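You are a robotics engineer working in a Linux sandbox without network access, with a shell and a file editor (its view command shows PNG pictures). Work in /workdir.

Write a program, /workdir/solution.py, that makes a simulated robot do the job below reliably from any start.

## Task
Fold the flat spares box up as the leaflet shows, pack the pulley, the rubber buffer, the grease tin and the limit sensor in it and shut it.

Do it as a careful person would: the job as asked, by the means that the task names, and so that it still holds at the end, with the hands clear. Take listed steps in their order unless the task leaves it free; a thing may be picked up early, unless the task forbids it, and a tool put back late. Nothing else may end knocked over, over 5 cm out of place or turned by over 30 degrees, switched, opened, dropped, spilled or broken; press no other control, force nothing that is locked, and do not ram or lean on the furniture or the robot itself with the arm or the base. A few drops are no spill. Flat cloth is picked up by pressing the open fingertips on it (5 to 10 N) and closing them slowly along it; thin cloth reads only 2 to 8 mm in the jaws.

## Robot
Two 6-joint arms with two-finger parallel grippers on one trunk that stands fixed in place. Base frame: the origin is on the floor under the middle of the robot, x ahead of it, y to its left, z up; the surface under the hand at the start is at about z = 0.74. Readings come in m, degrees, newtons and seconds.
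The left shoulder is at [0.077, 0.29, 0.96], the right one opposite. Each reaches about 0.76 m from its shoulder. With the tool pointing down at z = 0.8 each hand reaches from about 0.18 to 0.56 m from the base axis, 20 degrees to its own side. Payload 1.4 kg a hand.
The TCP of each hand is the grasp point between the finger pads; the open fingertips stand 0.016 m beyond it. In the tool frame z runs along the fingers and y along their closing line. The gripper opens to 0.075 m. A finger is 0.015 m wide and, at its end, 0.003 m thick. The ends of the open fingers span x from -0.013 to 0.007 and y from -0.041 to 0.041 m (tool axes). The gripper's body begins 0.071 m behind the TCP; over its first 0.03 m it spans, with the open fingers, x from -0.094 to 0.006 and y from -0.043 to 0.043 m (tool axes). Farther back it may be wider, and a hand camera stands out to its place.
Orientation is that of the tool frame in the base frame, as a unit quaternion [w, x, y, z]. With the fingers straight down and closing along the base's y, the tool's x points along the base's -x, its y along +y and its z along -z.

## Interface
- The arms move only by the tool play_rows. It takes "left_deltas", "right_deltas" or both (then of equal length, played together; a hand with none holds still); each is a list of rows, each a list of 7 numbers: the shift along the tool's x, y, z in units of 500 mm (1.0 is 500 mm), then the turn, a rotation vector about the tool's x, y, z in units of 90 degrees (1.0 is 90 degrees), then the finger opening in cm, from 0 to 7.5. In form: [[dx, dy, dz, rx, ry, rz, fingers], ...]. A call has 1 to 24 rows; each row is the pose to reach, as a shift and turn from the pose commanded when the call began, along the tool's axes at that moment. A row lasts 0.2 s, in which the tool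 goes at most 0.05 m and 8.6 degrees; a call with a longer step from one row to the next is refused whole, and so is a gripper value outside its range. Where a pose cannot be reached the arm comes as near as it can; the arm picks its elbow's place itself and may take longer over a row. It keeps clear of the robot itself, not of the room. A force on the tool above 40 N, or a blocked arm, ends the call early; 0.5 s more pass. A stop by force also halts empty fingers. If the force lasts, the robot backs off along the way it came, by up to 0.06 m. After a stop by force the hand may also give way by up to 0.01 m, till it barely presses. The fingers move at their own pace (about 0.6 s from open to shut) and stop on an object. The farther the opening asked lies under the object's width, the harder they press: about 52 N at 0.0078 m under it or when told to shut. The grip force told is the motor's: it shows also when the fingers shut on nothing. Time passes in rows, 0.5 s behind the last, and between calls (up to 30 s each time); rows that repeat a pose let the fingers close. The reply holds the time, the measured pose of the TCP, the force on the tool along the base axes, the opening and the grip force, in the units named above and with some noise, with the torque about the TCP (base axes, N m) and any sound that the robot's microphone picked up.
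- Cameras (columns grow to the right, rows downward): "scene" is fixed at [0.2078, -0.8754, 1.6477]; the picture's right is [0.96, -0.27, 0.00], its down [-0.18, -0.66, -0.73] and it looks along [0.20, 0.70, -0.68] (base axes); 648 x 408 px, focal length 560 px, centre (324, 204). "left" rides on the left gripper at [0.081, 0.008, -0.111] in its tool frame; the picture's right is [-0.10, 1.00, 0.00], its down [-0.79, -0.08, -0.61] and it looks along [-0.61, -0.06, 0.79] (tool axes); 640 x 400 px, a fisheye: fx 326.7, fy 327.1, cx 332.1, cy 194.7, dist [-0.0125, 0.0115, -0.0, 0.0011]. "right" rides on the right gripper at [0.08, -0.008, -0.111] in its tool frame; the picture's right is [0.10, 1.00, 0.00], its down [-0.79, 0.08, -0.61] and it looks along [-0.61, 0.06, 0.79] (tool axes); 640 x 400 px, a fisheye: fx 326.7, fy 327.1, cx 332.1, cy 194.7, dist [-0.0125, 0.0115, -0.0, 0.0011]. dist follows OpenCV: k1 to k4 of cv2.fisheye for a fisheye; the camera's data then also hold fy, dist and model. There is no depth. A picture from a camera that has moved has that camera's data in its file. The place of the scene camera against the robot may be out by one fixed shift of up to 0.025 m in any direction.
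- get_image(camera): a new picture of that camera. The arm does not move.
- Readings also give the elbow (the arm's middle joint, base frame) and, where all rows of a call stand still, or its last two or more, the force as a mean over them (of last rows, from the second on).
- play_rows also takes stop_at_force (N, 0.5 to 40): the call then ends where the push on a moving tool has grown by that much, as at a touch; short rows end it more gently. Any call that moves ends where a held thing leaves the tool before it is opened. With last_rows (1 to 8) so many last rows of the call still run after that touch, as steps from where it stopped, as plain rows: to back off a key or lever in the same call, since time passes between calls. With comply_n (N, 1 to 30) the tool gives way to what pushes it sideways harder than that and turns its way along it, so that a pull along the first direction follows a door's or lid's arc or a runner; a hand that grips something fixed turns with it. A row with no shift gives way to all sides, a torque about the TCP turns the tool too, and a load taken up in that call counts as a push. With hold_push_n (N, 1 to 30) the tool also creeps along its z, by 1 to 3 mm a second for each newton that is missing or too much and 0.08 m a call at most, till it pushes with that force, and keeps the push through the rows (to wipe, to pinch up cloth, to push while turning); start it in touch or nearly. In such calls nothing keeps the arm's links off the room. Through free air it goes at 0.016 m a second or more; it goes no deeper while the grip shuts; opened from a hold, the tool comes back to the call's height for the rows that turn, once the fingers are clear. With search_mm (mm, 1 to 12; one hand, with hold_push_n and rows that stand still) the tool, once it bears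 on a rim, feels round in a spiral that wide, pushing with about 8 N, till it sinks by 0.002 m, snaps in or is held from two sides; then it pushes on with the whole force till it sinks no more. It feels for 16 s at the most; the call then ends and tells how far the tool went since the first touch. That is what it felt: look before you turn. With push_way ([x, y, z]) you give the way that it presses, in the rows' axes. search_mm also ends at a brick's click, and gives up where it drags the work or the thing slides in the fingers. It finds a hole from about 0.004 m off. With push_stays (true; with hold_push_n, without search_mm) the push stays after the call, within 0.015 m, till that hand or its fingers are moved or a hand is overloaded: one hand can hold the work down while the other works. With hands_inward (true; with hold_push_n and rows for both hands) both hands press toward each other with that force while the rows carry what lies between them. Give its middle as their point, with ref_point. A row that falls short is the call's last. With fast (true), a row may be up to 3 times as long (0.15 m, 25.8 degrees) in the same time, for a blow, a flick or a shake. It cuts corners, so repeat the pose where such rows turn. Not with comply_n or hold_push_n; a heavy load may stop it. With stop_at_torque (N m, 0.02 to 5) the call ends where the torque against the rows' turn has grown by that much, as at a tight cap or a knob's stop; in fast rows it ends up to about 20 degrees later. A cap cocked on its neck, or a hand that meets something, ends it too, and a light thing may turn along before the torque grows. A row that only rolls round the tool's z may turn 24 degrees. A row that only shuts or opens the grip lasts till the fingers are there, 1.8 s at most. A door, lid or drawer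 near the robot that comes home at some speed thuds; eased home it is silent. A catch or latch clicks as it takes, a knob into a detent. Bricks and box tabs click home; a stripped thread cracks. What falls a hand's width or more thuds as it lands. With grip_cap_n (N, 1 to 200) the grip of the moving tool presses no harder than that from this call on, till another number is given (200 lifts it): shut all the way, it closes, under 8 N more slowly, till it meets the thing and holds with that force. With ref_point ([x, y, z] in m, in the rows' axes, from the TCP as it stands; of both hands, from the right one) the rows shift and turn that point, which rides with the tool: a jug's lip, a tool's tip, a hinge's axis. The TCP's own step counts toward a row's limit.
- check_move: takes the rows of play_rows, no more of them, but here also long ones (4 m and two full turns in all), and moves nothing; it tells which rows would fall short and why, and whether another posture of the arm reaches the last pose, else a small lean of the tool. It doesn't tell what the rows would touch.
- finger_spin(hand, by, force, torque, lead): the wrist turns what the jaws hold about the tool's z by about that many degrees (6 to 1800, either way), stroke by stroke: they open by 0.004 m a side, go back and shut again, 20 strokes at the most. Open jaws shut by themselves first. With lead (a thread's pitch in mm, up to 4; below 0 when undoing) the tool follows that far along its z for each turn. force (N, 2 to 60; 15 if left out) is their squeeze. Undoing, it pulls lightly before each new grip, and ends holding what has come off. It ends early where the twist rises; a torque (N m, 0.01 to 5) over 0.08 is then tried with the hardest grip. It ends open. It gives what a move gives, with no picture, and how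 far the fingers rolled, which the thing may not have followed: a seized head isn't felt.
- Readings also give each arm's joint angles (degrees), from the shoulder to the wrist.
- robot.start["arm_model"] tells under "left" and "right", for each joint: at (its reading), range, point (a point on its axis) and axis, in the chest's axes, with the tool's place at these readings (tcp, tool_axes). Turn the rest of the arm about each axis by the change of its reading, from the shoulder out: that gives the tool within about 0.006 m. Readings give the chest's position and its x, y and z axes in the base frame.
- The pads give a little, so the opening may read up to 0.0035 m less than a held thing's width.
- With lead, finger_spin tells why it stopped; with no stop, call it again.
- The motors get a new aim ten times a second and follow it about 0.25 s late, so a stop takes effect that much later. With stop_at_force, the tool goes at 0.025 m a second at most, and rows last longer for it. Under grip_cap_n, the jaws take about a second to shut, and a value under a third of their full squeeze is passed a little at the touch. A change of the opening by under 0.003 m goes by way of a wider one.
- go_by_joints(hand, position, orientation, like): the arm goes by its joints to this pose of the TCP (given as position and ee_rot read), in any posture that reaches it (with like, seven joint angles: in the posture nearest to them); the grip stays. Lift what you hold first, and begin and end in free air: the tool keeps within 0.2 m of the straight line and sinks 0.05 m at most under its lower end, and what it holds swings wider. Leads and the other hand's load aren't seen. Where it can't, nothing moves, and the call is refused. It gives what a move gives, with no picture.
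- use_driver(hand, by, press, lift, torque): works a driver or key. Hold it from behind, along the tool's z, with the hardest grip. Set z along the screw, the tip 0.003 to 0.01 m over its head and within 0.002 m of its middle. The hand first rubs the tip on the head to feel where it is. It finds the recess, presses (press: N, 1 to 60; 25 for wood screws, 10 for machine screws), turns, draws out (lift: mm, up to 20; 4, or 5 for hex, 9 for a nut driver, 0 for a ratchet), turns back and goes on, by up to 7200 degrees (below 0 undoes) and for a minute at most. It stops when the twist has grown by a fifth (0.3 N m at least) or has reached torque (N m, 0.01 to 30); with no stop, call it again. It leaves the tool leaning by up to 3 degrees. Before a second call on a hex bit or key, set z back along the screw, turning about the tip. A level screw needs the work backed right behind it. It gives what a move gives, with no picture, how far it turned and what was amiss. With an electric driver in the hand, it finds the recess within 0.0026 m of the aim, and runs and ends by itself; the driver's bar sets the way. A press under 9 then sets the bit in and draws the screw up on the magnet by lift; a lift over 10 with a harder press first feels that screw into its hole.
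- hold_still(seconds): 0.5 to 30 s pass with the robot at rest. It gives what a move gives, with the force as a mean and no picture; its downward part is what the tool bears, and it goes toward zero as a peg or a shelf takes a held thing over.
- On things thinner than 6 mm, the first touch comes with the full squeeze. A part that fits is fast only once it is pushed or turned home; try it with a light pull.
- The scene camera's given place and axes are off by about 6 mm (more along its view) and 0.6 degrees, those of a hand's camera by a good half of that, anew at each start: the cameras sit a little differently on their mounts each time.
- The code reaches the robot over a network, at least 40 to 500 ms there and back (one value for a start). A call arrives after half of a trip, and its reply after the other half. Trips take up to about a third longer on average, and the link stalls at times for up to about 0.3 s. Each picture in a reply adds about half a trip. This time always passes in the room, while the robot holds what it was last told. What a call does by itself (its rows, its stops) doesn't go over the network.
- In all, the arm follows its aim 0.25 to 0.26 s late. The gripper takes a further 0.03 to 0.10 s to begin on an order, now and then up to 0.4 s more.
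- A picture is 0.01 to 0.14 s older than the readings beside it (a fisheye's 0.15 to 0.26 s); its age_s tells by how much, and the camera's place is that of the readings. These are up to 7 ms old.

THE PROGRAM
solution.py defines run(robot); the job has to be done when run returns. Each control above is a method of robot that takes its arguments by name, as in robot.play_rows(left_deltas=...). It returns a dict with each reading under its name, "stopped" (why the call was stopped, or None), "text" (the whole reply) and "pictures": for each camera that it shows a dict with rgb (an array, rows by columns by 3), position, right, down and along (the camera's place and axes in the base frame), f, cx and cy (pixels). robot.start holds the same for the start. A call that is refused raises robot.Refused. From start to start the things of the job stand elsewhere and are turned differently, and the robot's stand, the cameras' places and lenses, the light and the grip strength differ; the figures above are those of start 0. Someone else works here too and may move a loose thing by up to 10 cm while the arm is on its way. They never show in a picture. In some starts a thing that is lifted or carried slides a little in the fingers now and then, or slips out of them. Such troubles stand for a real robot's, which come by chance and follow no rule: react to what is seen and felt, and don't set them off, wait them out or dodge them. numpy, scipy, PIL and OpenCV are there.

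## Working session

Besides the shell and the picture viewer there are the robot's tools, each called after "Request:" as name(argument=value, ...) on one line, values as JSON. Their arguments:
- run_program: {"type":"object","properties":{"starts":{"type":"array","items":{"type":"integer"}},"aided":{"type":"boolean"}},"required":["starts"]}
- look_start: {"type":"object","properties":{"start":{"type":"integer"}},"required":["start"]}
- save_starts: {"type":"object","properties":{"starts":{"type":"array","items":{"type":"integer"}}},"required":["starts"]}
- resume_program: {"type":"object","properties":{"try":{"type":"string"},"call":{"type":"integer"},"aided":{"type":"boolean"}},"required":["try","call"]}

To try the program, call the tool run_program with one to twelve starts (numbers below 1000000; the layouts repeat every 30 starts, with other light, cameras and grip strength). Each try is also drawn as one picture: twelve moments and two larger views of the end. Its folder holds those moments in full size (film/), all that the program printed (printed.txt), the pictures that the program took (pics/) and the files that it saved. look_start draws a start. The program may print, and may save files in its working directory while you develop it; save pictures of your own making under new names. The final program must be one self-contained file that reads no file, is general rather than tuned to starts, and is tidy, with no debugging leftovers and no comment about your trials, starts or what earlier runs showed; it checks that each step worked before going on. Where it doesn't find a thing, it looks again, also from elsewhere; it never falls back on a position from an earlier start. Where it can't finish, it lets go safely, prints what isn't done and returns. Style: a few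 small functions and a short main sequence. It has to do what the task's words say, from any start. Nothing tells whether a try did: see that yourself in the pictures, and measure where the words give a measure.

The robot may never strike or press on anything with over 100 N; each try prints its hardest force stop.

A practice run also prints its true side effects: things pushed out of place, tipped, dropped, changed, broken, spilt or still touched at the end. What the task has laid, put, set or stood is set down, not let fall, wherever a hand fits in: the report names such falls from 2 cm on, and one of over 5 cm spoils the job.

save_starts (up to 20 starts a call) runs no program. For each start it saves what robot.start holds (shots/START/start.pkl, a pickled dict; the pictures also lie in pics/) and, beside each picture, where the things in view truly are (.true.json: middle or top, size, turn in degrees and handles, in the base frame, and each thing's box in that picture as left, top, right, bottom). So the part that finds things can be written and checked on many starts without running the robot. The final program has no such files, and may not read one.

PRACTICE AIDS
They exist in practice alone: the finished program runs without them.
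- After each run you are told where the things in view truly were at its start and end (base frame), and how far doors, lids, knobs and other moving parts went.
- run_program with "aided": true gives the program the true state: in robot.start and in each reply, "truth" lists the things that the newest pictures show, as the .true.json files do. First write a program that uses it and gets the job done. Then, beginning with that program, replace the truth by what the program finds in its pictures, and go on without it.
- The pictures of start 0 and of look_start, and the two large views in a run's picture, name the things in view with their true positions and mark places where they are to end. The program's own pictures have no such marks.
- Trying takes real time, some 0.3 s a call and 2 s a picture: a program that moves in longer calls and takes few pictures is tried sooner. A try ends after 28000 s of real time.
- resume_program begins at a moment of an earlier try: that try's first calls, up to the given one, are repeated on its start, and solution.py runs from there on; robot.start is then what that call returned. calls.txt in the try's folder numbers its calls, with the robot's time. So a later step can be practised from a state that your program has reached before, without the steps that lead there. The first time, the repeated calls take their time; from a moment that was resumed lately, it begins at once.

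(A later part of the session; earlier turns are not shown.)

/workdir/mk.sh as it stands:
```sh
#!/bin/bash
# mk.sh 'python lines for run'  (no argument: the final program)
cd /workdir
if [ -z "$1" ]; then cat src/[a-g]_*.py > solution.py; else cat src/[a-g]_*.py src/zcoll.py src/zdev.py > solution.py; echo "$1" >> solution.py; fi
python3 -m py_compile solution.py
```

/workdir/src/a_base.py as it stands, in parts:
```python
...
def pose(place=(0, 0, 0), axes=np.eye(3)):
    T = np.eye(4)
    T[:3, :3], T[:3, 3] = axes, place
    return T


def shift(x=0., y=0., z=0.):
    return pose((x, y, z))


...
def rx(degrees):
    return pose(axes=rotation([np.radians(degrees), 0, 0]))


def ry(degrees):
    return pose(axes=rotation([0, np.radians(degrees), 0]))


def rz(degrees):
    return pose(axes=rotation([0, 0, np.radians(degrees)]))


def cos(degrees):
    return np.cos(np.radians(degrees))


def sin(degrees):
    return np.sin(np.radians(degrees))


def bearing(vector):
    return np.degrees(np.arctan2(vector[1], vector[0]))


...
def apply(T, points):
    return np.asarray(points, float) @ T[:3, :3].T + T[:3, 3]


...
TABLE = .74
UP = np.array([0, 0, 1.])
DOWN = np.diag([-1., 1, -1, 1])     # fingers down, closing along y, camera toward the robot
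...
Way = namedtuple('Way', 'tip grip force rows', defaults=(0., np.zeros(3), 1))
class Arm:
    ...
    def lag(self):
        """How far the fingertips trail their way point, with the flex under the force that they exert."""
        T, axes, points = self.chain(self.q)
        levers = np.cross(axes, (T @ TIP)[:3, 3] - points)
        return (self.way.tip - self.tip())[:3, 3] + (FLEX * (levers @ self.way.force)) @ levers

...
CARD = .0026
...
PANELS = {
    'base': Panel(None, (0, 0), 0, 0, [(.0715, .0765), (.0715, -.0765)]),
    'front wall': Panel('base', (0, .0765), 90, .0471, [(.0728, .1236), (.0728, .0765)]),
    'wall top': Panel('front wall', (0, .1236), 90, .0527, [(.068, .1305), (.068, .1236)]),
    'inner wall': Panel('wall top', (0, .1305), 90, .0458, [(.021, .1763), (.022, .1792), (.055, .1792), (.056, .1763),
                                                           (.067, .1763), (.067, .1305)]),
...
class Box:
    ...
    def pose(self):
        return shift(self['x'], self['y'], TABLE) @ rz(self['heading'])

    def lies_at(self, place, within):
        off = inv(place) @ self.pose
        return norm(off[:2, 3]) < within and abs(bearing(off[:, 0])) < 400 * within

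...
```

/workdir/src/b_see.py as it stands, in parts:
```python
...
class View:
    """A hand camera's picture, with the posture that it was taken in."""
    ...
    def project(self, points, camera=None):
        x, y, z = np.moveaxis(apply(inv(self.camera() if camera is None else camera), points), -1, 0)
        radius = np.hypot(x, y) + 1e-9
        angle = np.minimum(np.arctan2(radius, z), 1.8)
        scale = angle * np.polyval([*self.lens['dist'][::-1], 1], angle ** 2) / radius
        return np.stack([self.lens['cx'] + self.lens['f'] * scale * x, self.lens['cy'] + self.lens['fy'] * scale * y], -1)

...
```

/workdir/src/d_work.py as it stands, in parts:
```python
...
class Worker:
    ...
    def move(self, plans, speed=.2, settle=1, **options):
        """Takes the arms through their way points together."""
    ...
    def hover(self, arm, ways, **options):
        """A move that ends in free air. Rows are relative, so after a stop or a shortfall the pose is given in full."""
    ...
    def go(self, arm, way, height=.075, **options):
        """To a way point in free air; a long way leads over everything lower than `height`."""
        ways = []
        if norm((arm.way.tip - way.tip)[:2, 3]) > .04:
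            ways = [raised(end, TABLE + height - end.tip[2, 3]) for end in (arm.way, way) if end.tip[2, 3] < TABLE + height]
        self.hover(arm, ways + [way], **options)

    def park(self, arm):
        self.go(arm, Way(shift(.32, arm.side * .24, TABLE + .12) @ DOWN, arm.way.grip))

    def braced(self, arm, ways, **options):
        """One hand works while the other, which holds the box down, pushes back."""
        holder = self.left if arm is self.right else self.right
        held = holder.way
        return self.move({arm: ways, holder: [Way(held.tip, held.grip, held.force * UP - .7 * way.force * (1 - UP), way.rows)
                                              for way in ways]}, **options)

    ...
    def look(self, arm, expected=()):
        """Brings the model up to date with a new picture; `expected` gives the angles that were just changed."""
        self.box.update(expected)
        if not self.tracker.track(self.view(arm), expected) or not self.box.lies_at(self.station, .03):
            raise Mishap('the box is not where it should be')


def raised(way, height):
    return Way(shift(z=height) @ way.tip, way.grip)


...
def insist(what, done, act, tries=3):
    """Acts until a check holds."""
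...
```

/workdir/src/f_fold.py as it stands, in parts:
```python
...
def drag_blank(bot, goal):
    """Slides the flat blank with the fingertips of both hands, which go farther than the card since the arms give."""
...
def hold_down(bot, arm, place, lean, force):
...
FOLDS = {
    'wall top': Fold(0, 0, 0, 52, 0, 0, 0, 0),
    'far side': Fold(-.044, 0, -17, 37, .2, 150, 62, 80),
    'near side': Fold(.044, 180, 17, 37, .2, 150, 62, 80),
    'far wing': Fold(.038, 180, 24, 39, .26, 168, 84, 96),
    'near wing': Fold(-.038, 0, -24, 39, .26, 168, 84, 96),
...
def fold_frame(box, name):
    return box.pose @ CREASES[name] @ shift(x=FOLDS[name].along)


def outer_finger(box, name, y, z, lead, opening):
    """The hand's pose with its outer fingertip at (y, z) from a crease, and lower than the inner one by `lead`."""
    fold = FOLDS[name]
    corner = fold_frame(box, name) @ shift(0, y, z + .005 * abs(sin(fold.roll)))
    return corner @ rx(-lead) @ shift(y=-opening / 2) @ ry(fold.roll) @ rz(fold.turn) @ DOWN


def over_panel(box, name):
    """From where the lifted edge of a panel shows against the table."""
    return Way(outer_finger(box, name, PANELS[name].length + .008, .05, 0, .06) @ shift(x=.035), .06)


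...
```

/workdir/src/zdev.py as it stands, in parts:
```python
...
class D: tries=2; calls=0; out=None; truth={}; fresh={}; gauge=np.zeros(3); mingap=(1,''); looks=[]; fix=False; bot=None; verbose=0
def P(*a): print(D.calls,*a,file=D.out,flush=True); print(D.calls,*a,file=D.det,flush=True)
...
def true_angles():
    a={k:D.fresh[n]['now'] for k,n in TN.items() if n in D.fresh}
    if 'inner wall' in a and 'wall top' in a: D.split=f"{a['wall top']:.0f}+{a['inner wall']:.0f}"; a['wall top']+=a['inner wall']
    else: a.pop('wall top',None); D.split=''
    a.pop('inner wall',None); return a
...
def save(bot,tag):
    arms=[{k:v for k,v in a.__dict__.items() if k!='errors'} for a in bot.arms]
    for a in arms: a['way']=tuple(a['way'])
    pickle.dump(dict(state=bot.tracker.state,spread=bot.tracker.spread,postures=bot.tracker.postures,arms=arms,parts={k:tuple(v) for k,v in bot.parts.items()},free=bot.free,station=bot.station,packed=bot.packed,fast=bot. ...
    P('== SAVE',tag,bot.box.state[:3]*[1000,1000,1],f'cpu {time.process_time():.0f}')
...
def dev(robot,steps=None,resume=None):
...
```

```bash
cd /workdir; ./show.sh 82 'resync|left the tool|pick |crease_back|slide_box|release_wall' | cut -c1-1500
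```

```text
== 082_start10
12 == SAVE survey [349 136 13] cpu 6
33 pry top=-1(0+-0) x14 27; 39 pry top=1(1+1) x12 28; 45 pry top=10(11+-0) x14 25; 57 pry FS=3(3) x6 32; 63 pry FS=7(7) x10 32; 69 pry FS=19(18) x11 22; 77 sweep FS=79(78); 85 pry NS=3(2) x12 33; 91 pry NS=14(13) x13 32; 99 sweep NS=79(79); 100 == SAVE fold_sides [357 30 1] cpu 12
106 push_ear FS=79(78); 109 push_ear FS=72(73) FBE=74(73); 111 push_ear NS=78(79); 114 push_ear NS=72(72) NBE=70(71); 121 push_ear FS=75(73); 124 push_ear FS=75(74) FFE=70(71); 126 push_ear NS=71(72); 129 push_ear NS=71(71) NFE=68(71); 129 == SAVE fold_ears [358 32 1] cpu 17
131 raise_front_wall top=11(11+0); 135 raise_front_wall front=20(21) top=51(42+3); 147 ! roll_inner_wall stopped in row 13 (left hand): 43N; 147 MISHAP a move was stopped; 162 recover True [0.98, 0.98, 0.99, 0.97, 0.97, 0.96] FFE=74(80) NFE=62(82) [-1 -3 -1]; 165 hold_down FFE=75(80) NFE=63(82); 181 press_ridge top=180(99+58); 183 ! press_ridge stopped in row 10 (right hand): 43N; 183 MISHAP a move was stopped; 198 recover True [0.89, 0.96, 0.77, 0.92, 0.96, 0.96] top=188(92) FFE=90(80) NS=72(79) NFE=92(82) [-1 -4 -1]; 200 ! drag_blank stopped in row 5 (left hand): 48N; 200 MISHAP a move was stopped; 200 UNFINISHED a move was stopped
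== 082_start11
12 == SAVE survey [449 125 -30] cpu 6
19 drag_blank 0.98 d[-14 -15 -1] e[-0 -5 0] ; 45 pry top=10(10+1) x12 28; 58 pry FS=-1(0) x11 31; 64 pry FS=-3(0) x9 29; 70 pry 0.96 d[-7 0 1] e[0 -5 0] FS=0(0) x17 32; 76 pry FS=2(3) x11 31; 82 pry FS=14(17) x8 19; 89 sweep FS=29(10); 100 sweep 0.98 d[7 -2 -1] e[-3 -5 0] FS=74(78); 108 pry NS=-0(1) x18 33; 114 pry NS=-1(0) x7 30; 120 pry NS=11(11) x8 22; 129 sweep NS=81(80) NFE=0(-6) NBE=-0(-6); 130 == SAVE fold_sides [376 27 -2] cpu 15
136 push_ear FS=78(77) NFE=0(-6); 139 push_ear FS=70(72) FBE=71(71) NFE=0(-6) NBE=-0(-6); 141 push_ear NS=67(80); 144 push_ear NS=75(75) NBE=72(69); 151 push_ear top=5(10+1) FS=73(72); 154 push_ear FS=74(73) FFE=71(70); 156 push_ear NS=66(75); 159 push_ear NS=74(73) NFE=68(70); 159 == SAVE fold_ears [379 27 -2] cpu 19
161 raise_front_wall top=7(10+1); 165 raise_front_wall front=24(25) top=46(38+4); 180 press_ridge top=180(71+103); 188 inspect 0.79 d[-8 -2 -1] e[3 -6 -0] front=50(51) top=180(39+63) FFE=90(78) NS=89(80) NFE=90(80); 188 MISHAP the inner wall sprang back; 201 recover True [0.24, 0.97, 0.98, 0.98, 0.95, 0.94] [-2 -5 0]; 226 press_ridge ; 235 inspect front=89(90); 237 ! seat_tabs heard: click, click; 238 == SAVE fold_front [385 31 -2] cpu 31
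256 pry Fwing=-0(1) x10 31; 262 pry Fwing=-1(1) x8 31; 268 pry Fwing=0(0) x16 33; 274 pry Fwing=1(1) x8 32; 280 pry Fwing=2(1) x6 28; 286 pry Fwing=5(6) x7 24; 286 MISHAP the edge of the far wing could not be lifted; 299 recover True [0.6, 0.99, 0.99, 0.99, 0.98, 0.98] NBE=65(69) [1 -3 -0]; 317 pry Fwing=20(21) x10 31; 324 sweep Fwing=90(92); 332 pry Nwing=0(1) x14 30; 338 pry NBE=63(69) Nwing=-0(1) x17 33; 344 pry NBE=63(69) Nwing=1(1) x12 34; 350 pry NBE=63(68) Nwing=1(1) x13 32; 356 pry NBE=63(68) Nwing=1(1) x12 34; 362 pry NBE=62(68) Nwing=1(1) x12 33; 362 MISHAP the edge of the near wing could not be lifted; 375 recover True [0.98, 0.99, 0.99, 0.98, 0.95, 0.98] NBE=60(68) [1 -3 0]; 387 lift_edge NBE=59(68) Nwing=2(1); 393 pry NBE=59(68) Nwing=1(1) x16 33; 399 pry NBE=58(68) Nwing=1(1) x18 34; 405 pry NBE=58(68) Nwing=1(1) x14 32; 411 pry NBE=58(68) Nwing=3(2) x10 32; 417 pry NBE=57(68) Nwing=1(1) x13 32; 423 pry NBE=57(68) Nwing=2(1) x12 34; 423 MISHAP the edge of the near wing could not be lifted; 423 UNFINISHED the edge of the near wing could not be lifted
== 082_start12
12 == SAVE survey [400 -87 -9] cpu 6
33 pry top=4(1+1) x16 28; 39 pry top=14(12+2) x10 28; 51 pry FS=13(15) x8 21; 59 ! sweep left reach 7:  the other arm; short by 0.024 m and 0.0 degrees); 61 sweep FS=80(80); 70 pry NS=2(0) x18 32; 76 pry NS=1(0) x12 33; 82 pry NS=2(1) x15 33; 88 pry NS=1(1) x16 33; 94 pry NS=15(14) x11 27; 103 sweep NS=79(80) NFE=1(-6) NBE=-1(-6); 104 == SAVE fold_sides [378 29 -2] cpu 13
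110 push_ear FS=79(80) NFE=1(-6); 113 push_ear FS=74(76) FBE=75(74) NFE=1(-6) NBE=-1(-6); 115 push_ear NS=64(80) NFE=0(-6); 118 push_ear NS=73(73) NFE=0(-6) NBE=73(70); 125 push_ear FS=77(76); 128 push_ear FS=77(75) FFE=72(72) NFE=-0(-6); 130 push_ear NS=64(73) NFE=-1(-6); 133 push_ear NS=72(71) NFE=68(70); 133 == SAVE fold_ears [379 29 -2] cpu 16
135 raise_front_wall top=14(12+2); 139 raise_front_wall front=21(23) top=50(40+4); 154 press_ridge top=180(98+59); 156 ! press_ridge stopped in row 10 (right hand): 46N; 156 MISHAP a move was stopped; 171 recover True [0.89, 0.98, 0.92, 0.98, 0.89, 0.79] top=138(92) FS=82(90) FFE=95(80) FBE=69(74) NFE=85(79) NBE=74(70) [-6 1 1]; 174 hold_down top=139(58+34) FFE=95(80) FBE=68(74) NS=86(80) NFE=85(79); 190 press_ridge 0.98 d[-2 14 4] e[-5 4 1] top=180(96+-0) FFE=90(102) FBE=68(74) NFE=90(105); 198 inspect LOST 0.09 d[1 0 0] e[0 31 4] front=90(52) top=180(58+11) FS=89(80) FFE=90(80) NFE=90(79); 198 MISHAP the box is not where it should be; 211 recover True [0.99, 0.99, 0.99, 0.96, 0.97, 0.95] FFE=87(80) NFE=87(79) [-2 3 0]; 218 drag_blank 0.94 d[15 -26 -1] e[-6 3 1] top=78(58+45) FFE=86(80) NFE=87(80); 221 drag_blank top=78(58+45) FFE=86(80) NFE=87(80); 221 MISHAP the box is not where it should be; 221 UNFINISHED the box is not where it should be
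== 082_start17
12 == SAVE survey [339 -0 -17] cpu 6
19 drag_blank 0.96 d[-13 3 -1]  ; 33 pry top=-3(1+-0) x13 28; 41 pry top=10(4+10) x9 28; 54 pry FS=3(4) x11 32; 60 pry FS=17(18) x11 25; 69 sweep FS=79(80); 77 pry NS=2(1) x17 33; 83 pry NS=1(0) x13 32; 89 pry NS=2(1) x16 33; 95 pry NS=2(1) x15 33; 101 pry NS=14(13) x13 32; 110 sweep NS=80(80) NFE=0(-6) NBE=-0(-6); 111 == SAVE fold_sides [358 30 -3] cpu 13
117 push_ear FS=81(80) NFE=0(-6); 120 push_ear FS=75(75) FBE=75(75) NFE=0(-6) NBE=-0(-6); 122 push_ear NS=63(80) NFE=-1(-6); 125 push_ear NS=74(74) NBE=75(70); 132 push_ear FS=76(75); 135 push_ear FS=77(76) FFE=72(73); 137 push_ear NS=65(74); 140 push_ear NS=74(74) NFE=70(70); 140 == SAVE fold_ears [358 30 -3] cpu 17
142 raise_front_wall top=11(4+10); 146 raise_front_wall front=41(44) top=24(7+13); 163 press_ridge ; 165 ! press_ridge heard: click, click; 172 inspect front=92(89); 172 == SAVE fold_front [360 34 -8] cpu 19
190 pry Fwing=1(0) x10 34; 196 pry Fwing=1(1) x7 31; 202 pry Fwing=1(1) x8 32; 208 pry Fwing=12(13) x10 32; 215 sweep Fwing=90(92); 220 ! pry stopped in row 1 (right hand): 40N; 220 MISHAP a move was stopped; 235 recover True [0.99, 0.98, 0.98, 0.99, 0.91, 0.96] NBE=74(70) [1 3 0]; 247 MISHAP not found: pulley; 260 recover True [0.99, 0.98, 0.98, 0.97, 0.92, 0.96] NBE=74(70) [1 3 0]; 272 MISHAP not found: pulley; 272 UNFINISHED not found: pulley
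== 082_start26
12 == SAVE survey [355 22 -11] cpu 6
19 drag_blank 0.99 d[-9 1 -1]  ; 33 pry top=-1(1+-0) x13 28; 39 pry top=0(1+-0) x12 28; 45 pry top=1(1+1) x12 28; 51 pry top=13(11+2) x12 27; 63 pry FS=15(15) x9 20; 72 sweep FS=81(81); 80 pry NS=2(1) x16 32; 86 pry NS=1(0) x13 31; 92 pry NS=1(1) x18 33; 98 pry NS=2(1) x13 31; 104 pry NS=2(1) x14 33; 110 pry NS=2(1) x13 31; 110 MISHAP the edge of the near side could not be lifted; 123 recover True [0.99, 0.99, 0.97, 0.99, 0.95, 0.96] top=10(14) [-2 1 0]; 134 pry NS=0(0) x13 31; 140 pry NS=1(1) x16 33; 146 pry NS=1(1) x17 33; 152 pry NS=1(1) x16 30; 158 pry NS=1(0) x13 31; 164 pry NS=0(0) x17 30; 164 MISHAP the edge of the near side could not be lifted; 177 recover True [0.98, 0.99, 0.99, 0.98, 0.97, 0.96] [-2 1 0]; 188 pry NS=2(1) x13 32; 194 pry NS=15(15) x13 23; 202 sweep NS=79(79) NFE=0(-6) NBE=-0(-6); 203 == SAVE fold_sides [359 19 -2] cpu 33
209 push_ear FS=81(80) NFE=0(-6); 212 push_ear FS=75(76) FBE=75(75) NFE=0(-6) NBE=-0(-6); 214 push_ear NS=67(79) NBE=-0(-6); 217 push_ear NS=72(73) NBE=70(71); 224 push_ear FS=77(76); 227 push_ear FS=78(77) FFE=75(75); 229 push_ear NS=65(73); 232 push_ear NS=72(72) NFE=68(72); 232 == SAVE fold_ears [360 21 -2] cpu 37
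234 raise_front_wall top=12(11+3); 238 raise_front_wall front=18(20) top=54(45+5); 250 ! roll_inner_wall stopped in row 13 (left hand): 42N; 250 MISHAP a move was stopped; 265 recover True [0.98, 0.99, 0.99, 0.9, 0.97, 0.96] FFE=80(89) NFE=65(89) [-2 0 1]; 267 ! drag_blank stopped in row 5 (left hand): 52N; 267 MISHAP a move was stopped; 282 recover True [0.99, 0.98, 0.98, 0.99, 0.93, 0.93] top=57(52) FFE=83(89) FBE=79(74) NFE=64(89) [-2 0 1]; 301 press_ridge top=180(99+58); 303 ! press_ridge right reach 6:  the robot's body; short by 0.013 m and 2.0 degrees); 304 ! press_ridge right reach 1:  the robot's body; short by 0.01 m and 2.0 degrees); 305 ! press_ridge right reach 1:  the robot's body; short by 0.011 m and 2.0 degrees); 306 ! press_ridge right reach 1:  the robot's body; short by 0.011 m and 2.0 degrees); 314 inspect 0.84 d[-8 -2 -1]  front=59(61) top=180(58+42) NS=88(80); 314 MISHAP the inner wall sprang back; 314 UNFINISHED the inner wall sprang back
== 082_start7
12 == SAVE survey [358 99 -6] cpu 6
33 pry top=1(1+1) x12 28; 39 pry top=15(12+4) x11 27; 51 pry FS=16(17) x8 18; 60 sweep FS=82(82) FFE=-0(-7) FBE=0(-7); 62 lift_edge FBE=-0(-7) NS=2(0); 68 pry FBE=-0(-7) NS=3(0) x18 30; 74 pry FBE=-0(-7) NS=4(1) x18 32; 80 pry FBE=-0(-7) NS=18(15) x11 19; 89 sweep FBE=-0(-7) NS=80(80) NFE=0(-7) NBE=-1(-7); 90 == SAVE fold_sides [355 32 -2] cpu 12
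93 hold_down FFE=-2(-7) NFE=0(-7); 96 push_ear FS=81(82) FFE=-2(-7) FBE=-1(-7) NFE=0(-7); 99 push_ear FS=77(78) FFE=-2(-7) FBE=74(80) NFE=0(-7) NBE=-1(-7); 101 push_ear FFE=-2(-7) NS=62(80) NFE=-0(-7) NBE=-2(-7); 104 push_ear FFE=-2(-7) NS=72(72) NFE=-0(-7) NBE=75(73); 111 push_ear FS=79(78); 114 push_ear FS=80(79) FFE=74(76) NFE=-1(-7); 116 push_ear NS=67(72) NFE=-1(-7); 119 push_ear NS=72(72) NFE=64(72); 119 == SAVE fold_ears [355 34 -2] cpu 16
121 raise_front_wall top=14(12+4) NFE=64(72); 125 raise_front_wall front=25(24) top=48(41+7) NFE=64(72); 140 press_ridge top=180(99+58); 148 inspect 0.79 d[-4 -8 -0] e[3 -5 -1] front=48(51) top=180(58+37) FFE=90(81) NS=90(80) NFE=90(79); 148 MISHAP the inner wall sprang back; 161 recover True [0.96, 0.95, 0.95, 0.98, 0.95, 0.96] FBE=86(79) [1 -3 -1]; 190 press_ridge top=180(96+63); 192 ! press_ridge stopped in row 10 (right hand): 44N; 192 MISHAP a move was stopped; 207 recover True [0.88, 0.94, 0.81, 0.91, 0.9, 0.93] front=47(51) top=187(95) FFE=96(81) NS=73(80) NFE=92(79) NBE=78(73) [0 -5 0]; 210 hold_down top=189(58+37) FFE=97(81) NFE=92(79) NBE=78(73); 212 ! roll_inner_wall stopped in row 10 (left hand): 40N; 212 MISHAP a move was stopped; 212 UNFINISHED a move was stopped
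```

```bash
cd /workdir; cat > /tmp/exp.py <<'E'
def snap(bot,arm,name,tag):
    rep=D.reply; v=View(arm,bot.robot.get_image(camera=arm.name)['pictures'][arm.name]); pic=D.reply['pictures'][arm.name]['rgb']
    ang=true_angles().get(name,-99); Fi=inv(fold_frame(bot.box,name))
    c=v.project(apply(arm.tip(),[(0,0,0)]))[0].astype(int)
    crop=np.ascontiguousarray(pic[c[1]-45:c[1]+35,c[0]-110:c[0]+110]); crop=cv2.resize(crop,None,fx=2,fy=2,interpolation=cv2.INTER_CUBIC)
    cv2.putText(crop,f'{name[:6]} {tag} a{ang:.0f} w{arm.width*1000:.0f}',(3,14),0,.5,(255,255,0),1)
    D.snaps.append(crop); cv2.imwrite(f's{len(D.snaps):02d}.png',crop[...,::-1])
    T=Fi@arm.tip()
    P('S',name,tag,f'ang{ang:.1f} w{arm.width*1000:.1f} g{rep[arm.name+"_grip_force"]:.0f}',T[1:3,3]*1000,f'tilt{np.degrees(np.arcsin(T[2,1]*np.sign(T[1,1]))):.1f}','F',Fi[:3,:3]@np.array(rep.get(arm.name+'_mean force',rep[arm.name+'_force'])))
D.snaps=[]
def pry_old(bot, arm, name):
    box, fold, length = bot.box, FOLDS[name], PANELS[name].length
    frame, opening = fold_frame(box, name), min(.075, length + .028)
    def way(gap, height, inward=0, down=0, rows=1):
        return Way(outer_finger(box, name, length + gap, height - CARD / 2, 5.5, opening), opening, frame[:3, :3] @ (0, -inward, -down), rows)
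    bot.hover(arm, [way(.009, .015)], grip_cap_n=11)
    height = .001
    for _ in range(4):
        bot.braced(arm, [way(.009, height + .003), way(.008, height), way(-.001, height, rows=2), way(0, height, 3, 0, 2)], speed=.06)
        gap = -arm.lag() @ frame[:3, 1]
        if abs(gap) < .004: break
        height += .0008 * np.sign(gap)
        bot.braced(arm, [way(gap, height + .004)], settle=0)
    snap(bot,arm,name,'seek')
    bot.braced(arm, [way(0, 0, 3, 2), way(0, 0, 3, 17, 2)], speed=.06); snap(bot,arm,name,'press')
    for down in (17, 13, 9):
        bot.move({arm: [way(0, 0, 2, down)._replace(grip=0)]}, settle=2)
        if arm.width < length + .009: break
    snap(bot,arm,name,'close')
    width = arm.width
    pivot = frame @ shift(0, length - width - .001, CARD / 2)
    start = outer_finger(box, name, length, -CARD / 2, np.degrees(CARD / width), width)
    top = bearing((length * cos(fold.pried) + width - length, length * sin(fold.pried)))
    A=np.linspace(0, top, 6)[1:]
    for part in (A[:1],A[1:2],A[2:]):
        bot.braced(arm, [Way(pivot @ rx(angle) @ inv(pivot) @ start, 0, -14 * UP) for angle in part]); snap(bot,arm,name,f'tip{part[-1]:.0f}')
    free = Way(arm.way.tip, min(.075, arm.width + .014), rows=2)
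    bot.hover(arm, [free._replace(force=.7 * arm.way.force, rows=1), free, raised(free, .025), over_panel(box, name)], grip_cap_n=200)
    bot.look(arm, {name: 8})
def pry_new(bot, arm, name):
    box, fold, length = bot.box, FOLDS[name], PANELS[name].length
    opening = min(.075, length + .028)
    width, level = opening - .005, -np.degrees(CARD / opening)
    pivot = fold_frame(box, name) @ shift(0, length - width, CARD / 2 + .005 * abs(sin(fold.roll)))
    def way(tilt, grip, down=18, rows=1):
        tip = pivot @ rx(level + tilt) @ shift(y=max(width, grip) / 2) @ ry(fold.roll) @ rz(fold.turn) @ DOWN
        return Way(shift(z=max(0, -tilt) * .0005) @ tip, grip, -down * UP, rows)
    top = bearing((length * cos(fold.pried) + width - length, length * sin(fold.pried))) + 5
    bot.hover(arm, [raised(way(-2, opening), .012)], grip_cap_n=14)
    bot.move({arm: [raised(way(-2, opening), .001), way(-2, opening, 4), way(-2, opening, rows=2)]}, speed=.06); snap(bot,arm,name,'land')
    for ks in ((0,1),(2,),(3,4)):
        bot.move({arm: [way(k, opening - .0035 * (k + 1)) for k in ks]}); snap(bot,arm,name,f'ramp{ks[-1]}')
    A=np.linspace(4, top, 6)[1:]
    for part in (A[:1],A[1:]):
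        bot.move({arm: [way(tilt, length - .005) for tilt in part]}); snap(bot,arm,name,f'tip{part[-1]:.0f}')
    free = Way(arm.way.tip, min(.075, arm.width + .014), rows=2)
    bot.hover(arm, [free._replace(force=.7 * arm.way.force, rows=1), free, raised(free, .025), over_panel(box, name)], grip_cap_n=200)
    bot.look(arm, {name: 10})
def test(bot):
    goal=pose((.36,.1,TABLE)); insist('x',lambda: bot.box.lies_at(goal,.016),lambda: drag_blank(bot,goal)); bot.station=goal
    bot.park(bot.right); hold_down(bot, bot.left, (0, -.15, CARD), -30, 18); save(bot,'held')
    for name,f in (('far wing',pry_old),('near wing',pry_new)):
        bot.go(bot.right, over_panel(bot.box, name)); bot.look(bot.right,{name:0}); f(bot,bot.right,name)
def run(robot): D.tries=1; dev(robot,[survey,test])
E
./mk.sh "$(cat /tmp/exp.py)"
```

```text
(no output)
```

Request:
run_program(starts=[26,17], aided=true)

```text
start 26: the program ran to its end; ended at 95 s after 65 calls; force stops 0; side effects: none; picture: runs/083_start26/film.png
truly, at the start (base frame, m): flat spares box middle [0.351, 0.028, 0.741], turned 170.0 degrees; pulley middle [0.55, 0.185, 0.749], turned 179.0 degrees; flat spares box inside top [0.351, 0.027, 0.743], turned 170.0 degrees; rubber buffer middle [0.567, -0.119, 0.749], turned -114.0 degrees; grease tin middle [0.558, 0.03, 0.749], turned -34.0 degrees; limit sensor middle [0.595, 0.126, 0.748], turned 98.0 degrees; flat spares box back wall middle [0.333, -0.07, 0.741], turned to -0.0 degrees (shut 90.0, open 0.0); flat spares box lid middle [0.316, -0.164, 0.741], turned to 0.0 degrees (shut 90.0, open 0.0); flat spares box right lid wing middle [0.232, -0.152, 0.741], turned to 0.0 degrees (shut 90.0, open 0.0); flat spares box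 right back ear middle [0.24, -0.053, 0.741], turned to 0.0 degrees (shut 90.0, open 0.0); flat spares box left lid wing middle [0.399, -0.182, 0.741], turned to 0.0 degrees (shut 90.0, open 0.0); flat spares box left back ear middle [0.427, -0.086, 0.741], turned to 0.0 degrees (shut 90.0, open 0.0); flat spares box inner wall middle [0.378, 0.18, 0.741], turned to 0.0 degrees (shut 90.0, open 0.0); flat spares box wall top middle [0.373, 0.154, 0.741], turned to -0.0 degrees (shut 90.0, open 0.0); flat spares box right front ear middle [0.276, 0.146, 0.741], turned to -0.0 degrees (shut 90.0, open 0.0); flat spares box lid flap middle [0.3, -0.253, 0.741], turned to 0.0 degrees (shut 90.0, open 0.0)
truly, at the end (base frame, m): flat spares box middle [0.362, 0.107, 0.742], turned -179.0 degrees; pulley middle [0.55, 0.185, 0.749], turned 179.0 degrees; flat spares box inside top [0.362, 0.105, 0.743], turned -179.0 degrees; rubber buffer middle [0.567, -0.119, 0.749], turned -114.0 degrees; grease tin middle [0.558, 0.03, 0.749], turned -34.0 degrees; limit sensor middle [0.595, 0.126, 0.748], turned 98.0 degrees; flat spares box wall top middle [0.36, 0.234, 0.741], turned to -0.0 degrees (shut 90.0, open 0.0); flat spares box inner wall middle [0.36, 0.26, 0.742], turned to 0.1 degrees (shut 90.0, open 0.0); flat spares box front wall middle [0.361, 0.207, 0.742], turned to -0.1 degrees (shut 90.0, open 0.0); flat spares box right front ear middle [0.266, 0.208, 0.742], turned to 0.0 degrees (shut 90.0, open 0.0); flat spares box lid flap middle [0.366, -0.179, 0.742], turned to 0.7 degrees (shut 90.0, open 0.0); flat spares box left front ear middle [0.456, 0.21, 0.742], turned to 0.1 degrees (shut 90.0, open 0.0); flat spares box right side middle [0.267, 0.105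, 0.742], turned to 0.2 degrees (shut 90.0, open 0.0); flat spares box right lid wing middle [0.28, -0.093, 0.742], turned to 1.3 degrees (shut 90.0, open 0.0); white guide roller middle [0.375, 0.39, 0.746], turned -90.0 degrees; flat spares box lid middle [0.364, -0.089, 0.741], turned to 0.0 degrees (shut 90.0, open 0.0)
truly, parts that move: flat spares box back wall turns from 90 (shut) to 0 (open) degrees: -0 at the start, -0.2 to -0 on the way, 0 at the end; flat spares box lid turns from 90 (shut) to 0 (open) degrees: 0 at the start, 0 to 0.2 on the way, 0 at the end; flat spares box right lid wing turns from 90 (shut) to 0 (open) degrees: 0 at the start, 0 to 3 on the way, 1.3 at the end; flat spares box right back ear turns from 90 (shut) to 0 (open) degrees: 0 at the start, 0 to 0.1 on the way, 0.1 at the end; flat spares box left lid wing turns from 90 (shut) to 0 (open) degrees: 0 at the start, 0 to 14.9 on the way, 0.5 at the end; flat spares box left back ear turns from 90 (shut) to 0 (open) degrees: 0 at the start, 0 to 0 on the way, 0 at the end; flat spares box inner wall turns from 90 (shut) to 0 (open) degrees: 0 at the start, 0 to 0.1 on the way, 0.1 at the end; flat spares box wall top turns from 90 (shut) to 0 (open) degrees: -0 at the start, -0 to 0.1 on the way, -0 at the end

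start 17: the program ran to its end; ended at 91 s after 64 calls; force stops 0; side effects: none; picture: runs/083_start17/film.png
truly, at the start (base frame, m): flat spares box middle [0.336, 0.01, 0.741], turned 165.0 degrees; pulley middle [0.525, 0.163, 0.749], turned 140.0 degrees; flat spares box inside top [0.336, 0.008, 0.743], turned 165.0 degrees; rubber buffer middle [0.537, 0.037, 0.749], turned 161.0 degrees; grease tin middle [0.576, -0.073, 0.749], turned -169.0 degrees; limit sensor middle [0.563, -0.137, 0.748], turned 100.0 degrees; flat spares box left lid wing middle [0.365, -0.204, 0.741], turned to 0.0 degrees (shut 90.0, open 0.0); flat spares box right front ear middle [0.272, 0.134, 0.741], turned to -0.0 degrees (shut 90.0, open 0.0); flat spares box front wall middle [0.363, 0.107, 0.741], turned to -0.0 degrees (shut 90.0, open 0.0); flat spares box wall top middle [0.37, 0.133, 0.741], turned to -0.0 degrees (shut 90.0, open 0.0); flat spares box lid middle [0.284, -0.178, 0.741], turned to 0.0 degrees (shut 90.0, open 0.0); flat spares box inner wall middle [0.377, 0.158, 0.741], turned to 0.0 degrees (shut 90.0, open 0.0); flat spares box left back ear middle [0.401, -0.111, 0.741], turned to 0.0 degrees (shut 90.0, open 0.0); flat spares box right side middle [0.245, 0.035, 0.741], turned to -0.0 degrees (shut 90.0, open 0.0); flat spares box back wall middle [0.31, -0.087, 0.741], turned to -0.0 degrees (shut 90.0, open 0.0); flat spares box lid flap middle [0.26, -0.265, 0.741], turned to 0.0 degrees (shut 90.0, open 0.0)
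truly, at the end (base frame, m): flat spares box middle [0.363, 0.1, 0.742], turned -180.0 degrees; pulley middle [0.525, 0.163, 0.749], turned 140.0 degrees; flat spares box inside top [0.363, 0.098, 0.743], turned -180.0 degrees; rubber buffer middle [0.537, 0.037, 0.749], turned 161.0 degrees; limit sensor middle [0.563, -0.137, 0.748], turned 100.0 degrees; flat spares box inner wall middle [0.362, 0.253, 0.742], turned to 0.1 degrees (shut 90.0, open 0.0); flat spares box wall top middle [0.362, 0.227, 0.742], turned to -0.1 degrees (shut 90.0, open 0.0); flat spares box lid flap middle [0.364, -0.186, 0.742], turned to 0.3 degrees (shut 90.0, open 0.0); flat spares box right front ear middle [0.267, 0.202, 0.742], turned to 0.1 degrees (shut 90.0, open 0.0); flat spares box front wall middle [0.362, 0.2, 0.742], turned to 0.0 degrees (shut 90.0, open 0.0); white guide roller middle [0.375, 0.291, 0.746], turned -90.0 degrees; orange bridge bar middle [0.3, 0.33, 0.744], turned 0.0 degrees; brass spacer middle [0.375, 0.365, 0.746], turned -90.0 degrees; white guide roller middle [0.45, 0.29, 0.746], turned -90.0 degrees; flat spares box right lid wing middle [0.279, -0.099, 0.742], turned to 1.4 degrees (shut 90.0, open 0.0); flat spares box lid middle [0.364, -0.096, 0.741], turned to 0.0 degrees (shut 90.0, open 0.0)
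truly, parts that move: flat spares box left lid wing turns from 90 (shut) to 0 (open) degrees: 0 at the start, 0 to 7.8 on the way, 0.6 at the end; flat spares box right front ear turns from 90 (shut) to 0 (open) degrees: -0 at the start, -0 to 0.1 on the way, 0.1 at the end; flat spares box front wall turns from 90 (shut) to 0 (open) degrees: -0 at the start, -0 to -0 on the way, 0 at the end; flat spares box wall top turns from 90 (shut) to 0 (open) degrees: -0 at the start, -0.2 to 0.1 on the way, -0.1 at the end; flat spares box lid turns from 90 (shut) to 0 (open) degrees: 0 at the start, 0 to 0.2 on the way, 0 at the end; flat spares box inner wall turns from 90 (shut) to 0 (open) degrees: 0 at the start, 0 to 0.2 on the way, 0.1 at the end; flat spares box left back ear turns from 90 (shut) to 0 (open) degrees: 0 at the start, 0 to 0.2 on the way, 0.2 at the end; flat spares box right side turns from 90 (shut) to 0 (open) degrees: -0 at the start, -0 to 0.3 on the way, 0.3 at the end
```

```bash
cd /workdir; grep -hv "resync" runs/083_*/out.txt | cut -c1-120; cat > grid.py <<'E'
import sys,glob,cv2,numpy as np
ims=[cv2.imread(f) for g in sys.argv[2:] for f in sorted(glob.glob(g))]; n=int(sys.argv[1])
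h=max(i.shape[0] for i in ims); w=max(i.shape[1] for i in ims); ims=[np.pad(i,((0,h-i.shape[0]),(0,w-i.shape[1]),(0,0))) for i in ims]
ims+=[ims[0]*0]*(-len(ims)%n); cv2.imwrite('/workdir/v/g.png',np.vstack([np.hstack(ims[i:i+n]) for i in range(0,len(ims),n)]))
E
python3 grid.py 3 'runs/083_start17/s??.png' 'runs/083_start26/s??.png'
```

```text
12 gauge [3 -10 -2] {'tin': (array([-3, -7]), 0.58), 'sensor': (array([1, -9]), 0.47), 'buffer': (array([-2, -3]), 0.58)
12 == SAVE survey [339 -0 -17] cpu 7
19 drag_blank l 0.97 d[-12 13 -0]  e[0 5 1] 
22 drag_blank r 0.99 d[1 -3 -4]  e[-1 7 1] 
25 hold_down l 0.98 d[-1 3 -1]  e[0 5 1] 
26 == SAVE held [365 94 -1] cpu 8
28 test r 0.97 d[1 3 1] Fwing=1(0) e[-2 4 1] 
31 S far wing seek ang0.4 w66.9 g1 [4 4] tilt-6.1 F [2 -0 2]
33 S far wing press ang0.2 w66.4 g0 [3 1] tilt-6.2 F [2 -3 24]
35 S far wing close ang0.2 w47.9 g1 [12 -1] tilt-3.9 F [2 0 21]
37 S far wing tip6 ang7.8 w42.6 g7 [15 3] tilt3.4 F [1 4 15]
39 S far wing tip13 ang0.6 w10.4 g0 [6 3] tilt8.1 F [1 -3 12]
41 S far wing tip32 ang0.6 w0.0 g22 [-1 3] tilt26.2 F [-2 4 -0]
43 pry_old r 0.98 d[-1 -0 -0] Fwing=1(1) e[-0 6 1] 
45 test r 0.98 d[2 1 1] Nwing=2(1) e[-2 6 2] 
48 S near wing land ang0.7 w66.6 g0 [19 -1] tilt-2.5 F [-4 -2 30]
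50 S near wing ramp1 ang0.7 w59.9 g0 [16 -1] tilt0.2 F [-1 8 28]
52 S near wing ramp2 ang0.7 w56.3 g0 [14 -0] tilt0.5 F [-2 7 27]
54 S near wing ramp4 ang3.0 w53.2 g13 [12 2] tilt2.2 F [-1 6 26]
56 S near wing tip9 ang1.4 w34.2 g0 [3 4] tilt5.2 F [-0 1 18]
58 S near wing tip30 ang1.4 w33.9 g0 [-2 10] tilt25.4 F [2 2 14]
60 pry_new r 0.99 d[-1 0 -0] Nwing=2(1) e[-1 6 1] 
60 == SAVE test [364 92 -1] cpu 11
60 DONE
12 gauge [3 -6 -1] {'tin': (array([-0, -3]), 0.58), 'sensor': (array([2, -6]), 0.43), 'buffer': (array([-2, -4]), 0.62),
12 == SAVE survey [354 22 -11] cpu 7
19 drag_blank l 0.96 d[-9 1 -1]   
22 drag_blank r 0.99 d[0 1 -2]   
25 hold_down l 0.98 d[1 1 -1]   
26 == SAVE held [362 99 -0] cpu 8
28 test r 0.99 d[-2 4 0] Fwing=1(0)  
31 S far wing seek ang0.4 w67.3 g0 [6 4] tilt-5.5 F [-0 4 2]
33 S far wing press ang0.4 w66.7 g0 [4 -0] tilt-5.8 F [1 -1 22]
36 S far wing close ang0.4 w41.5 g12 [14 -0] tilt-3.6 F [0 4 15]
38 S far wing tip7 ang7.5 w41.2 g10 [16 2] tilt3.4 F [1 2 15]
40 S far wing tip15 ang14.9 w40.9 g9 [15 5] tilt10.8 F [1 2 16]
42 S far wing tip37 ang0.5 w16.8 g0 [2 6] tilt30.6 F [1 -4 16]
44 pry_old r 0.98 d[-1 -1 -0] Fwing=1(0)  
46 test r 0.99 d[3 1 1] Nwing=1(1)  
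49 S near wing land ang0.6 w66.4 g0 [18 -1] tilt-2.6 F [-4 -2 30]
51 S near wing ramp1 ang0.6 w60.3 g0 [15 -0] tilt-0.0 F [-0 8 27]
53 S near wing ramp2 ang0.7 w56.8 g0 [13 0] tilt0.4 F [-1 7 26]
55 S near wing ramp4 ang3.0 w54.2 g14 [11 1] tilt2.2 F [-1 6 26]
57 S near wing tip9 ang1.3 w34.5 g0 [2 3] tilt5.1 F [-0 3 20]
59 S near wing tip30 ang1.3 w34.5 g0 [-2 10] tilt25.0 F [1 2 14]
61 pry_new r 0.99 d[-0 -0 -0] Nwing=2(1)  
61 == SAVE test [363 97 0] cpu 11
61 DONE
```

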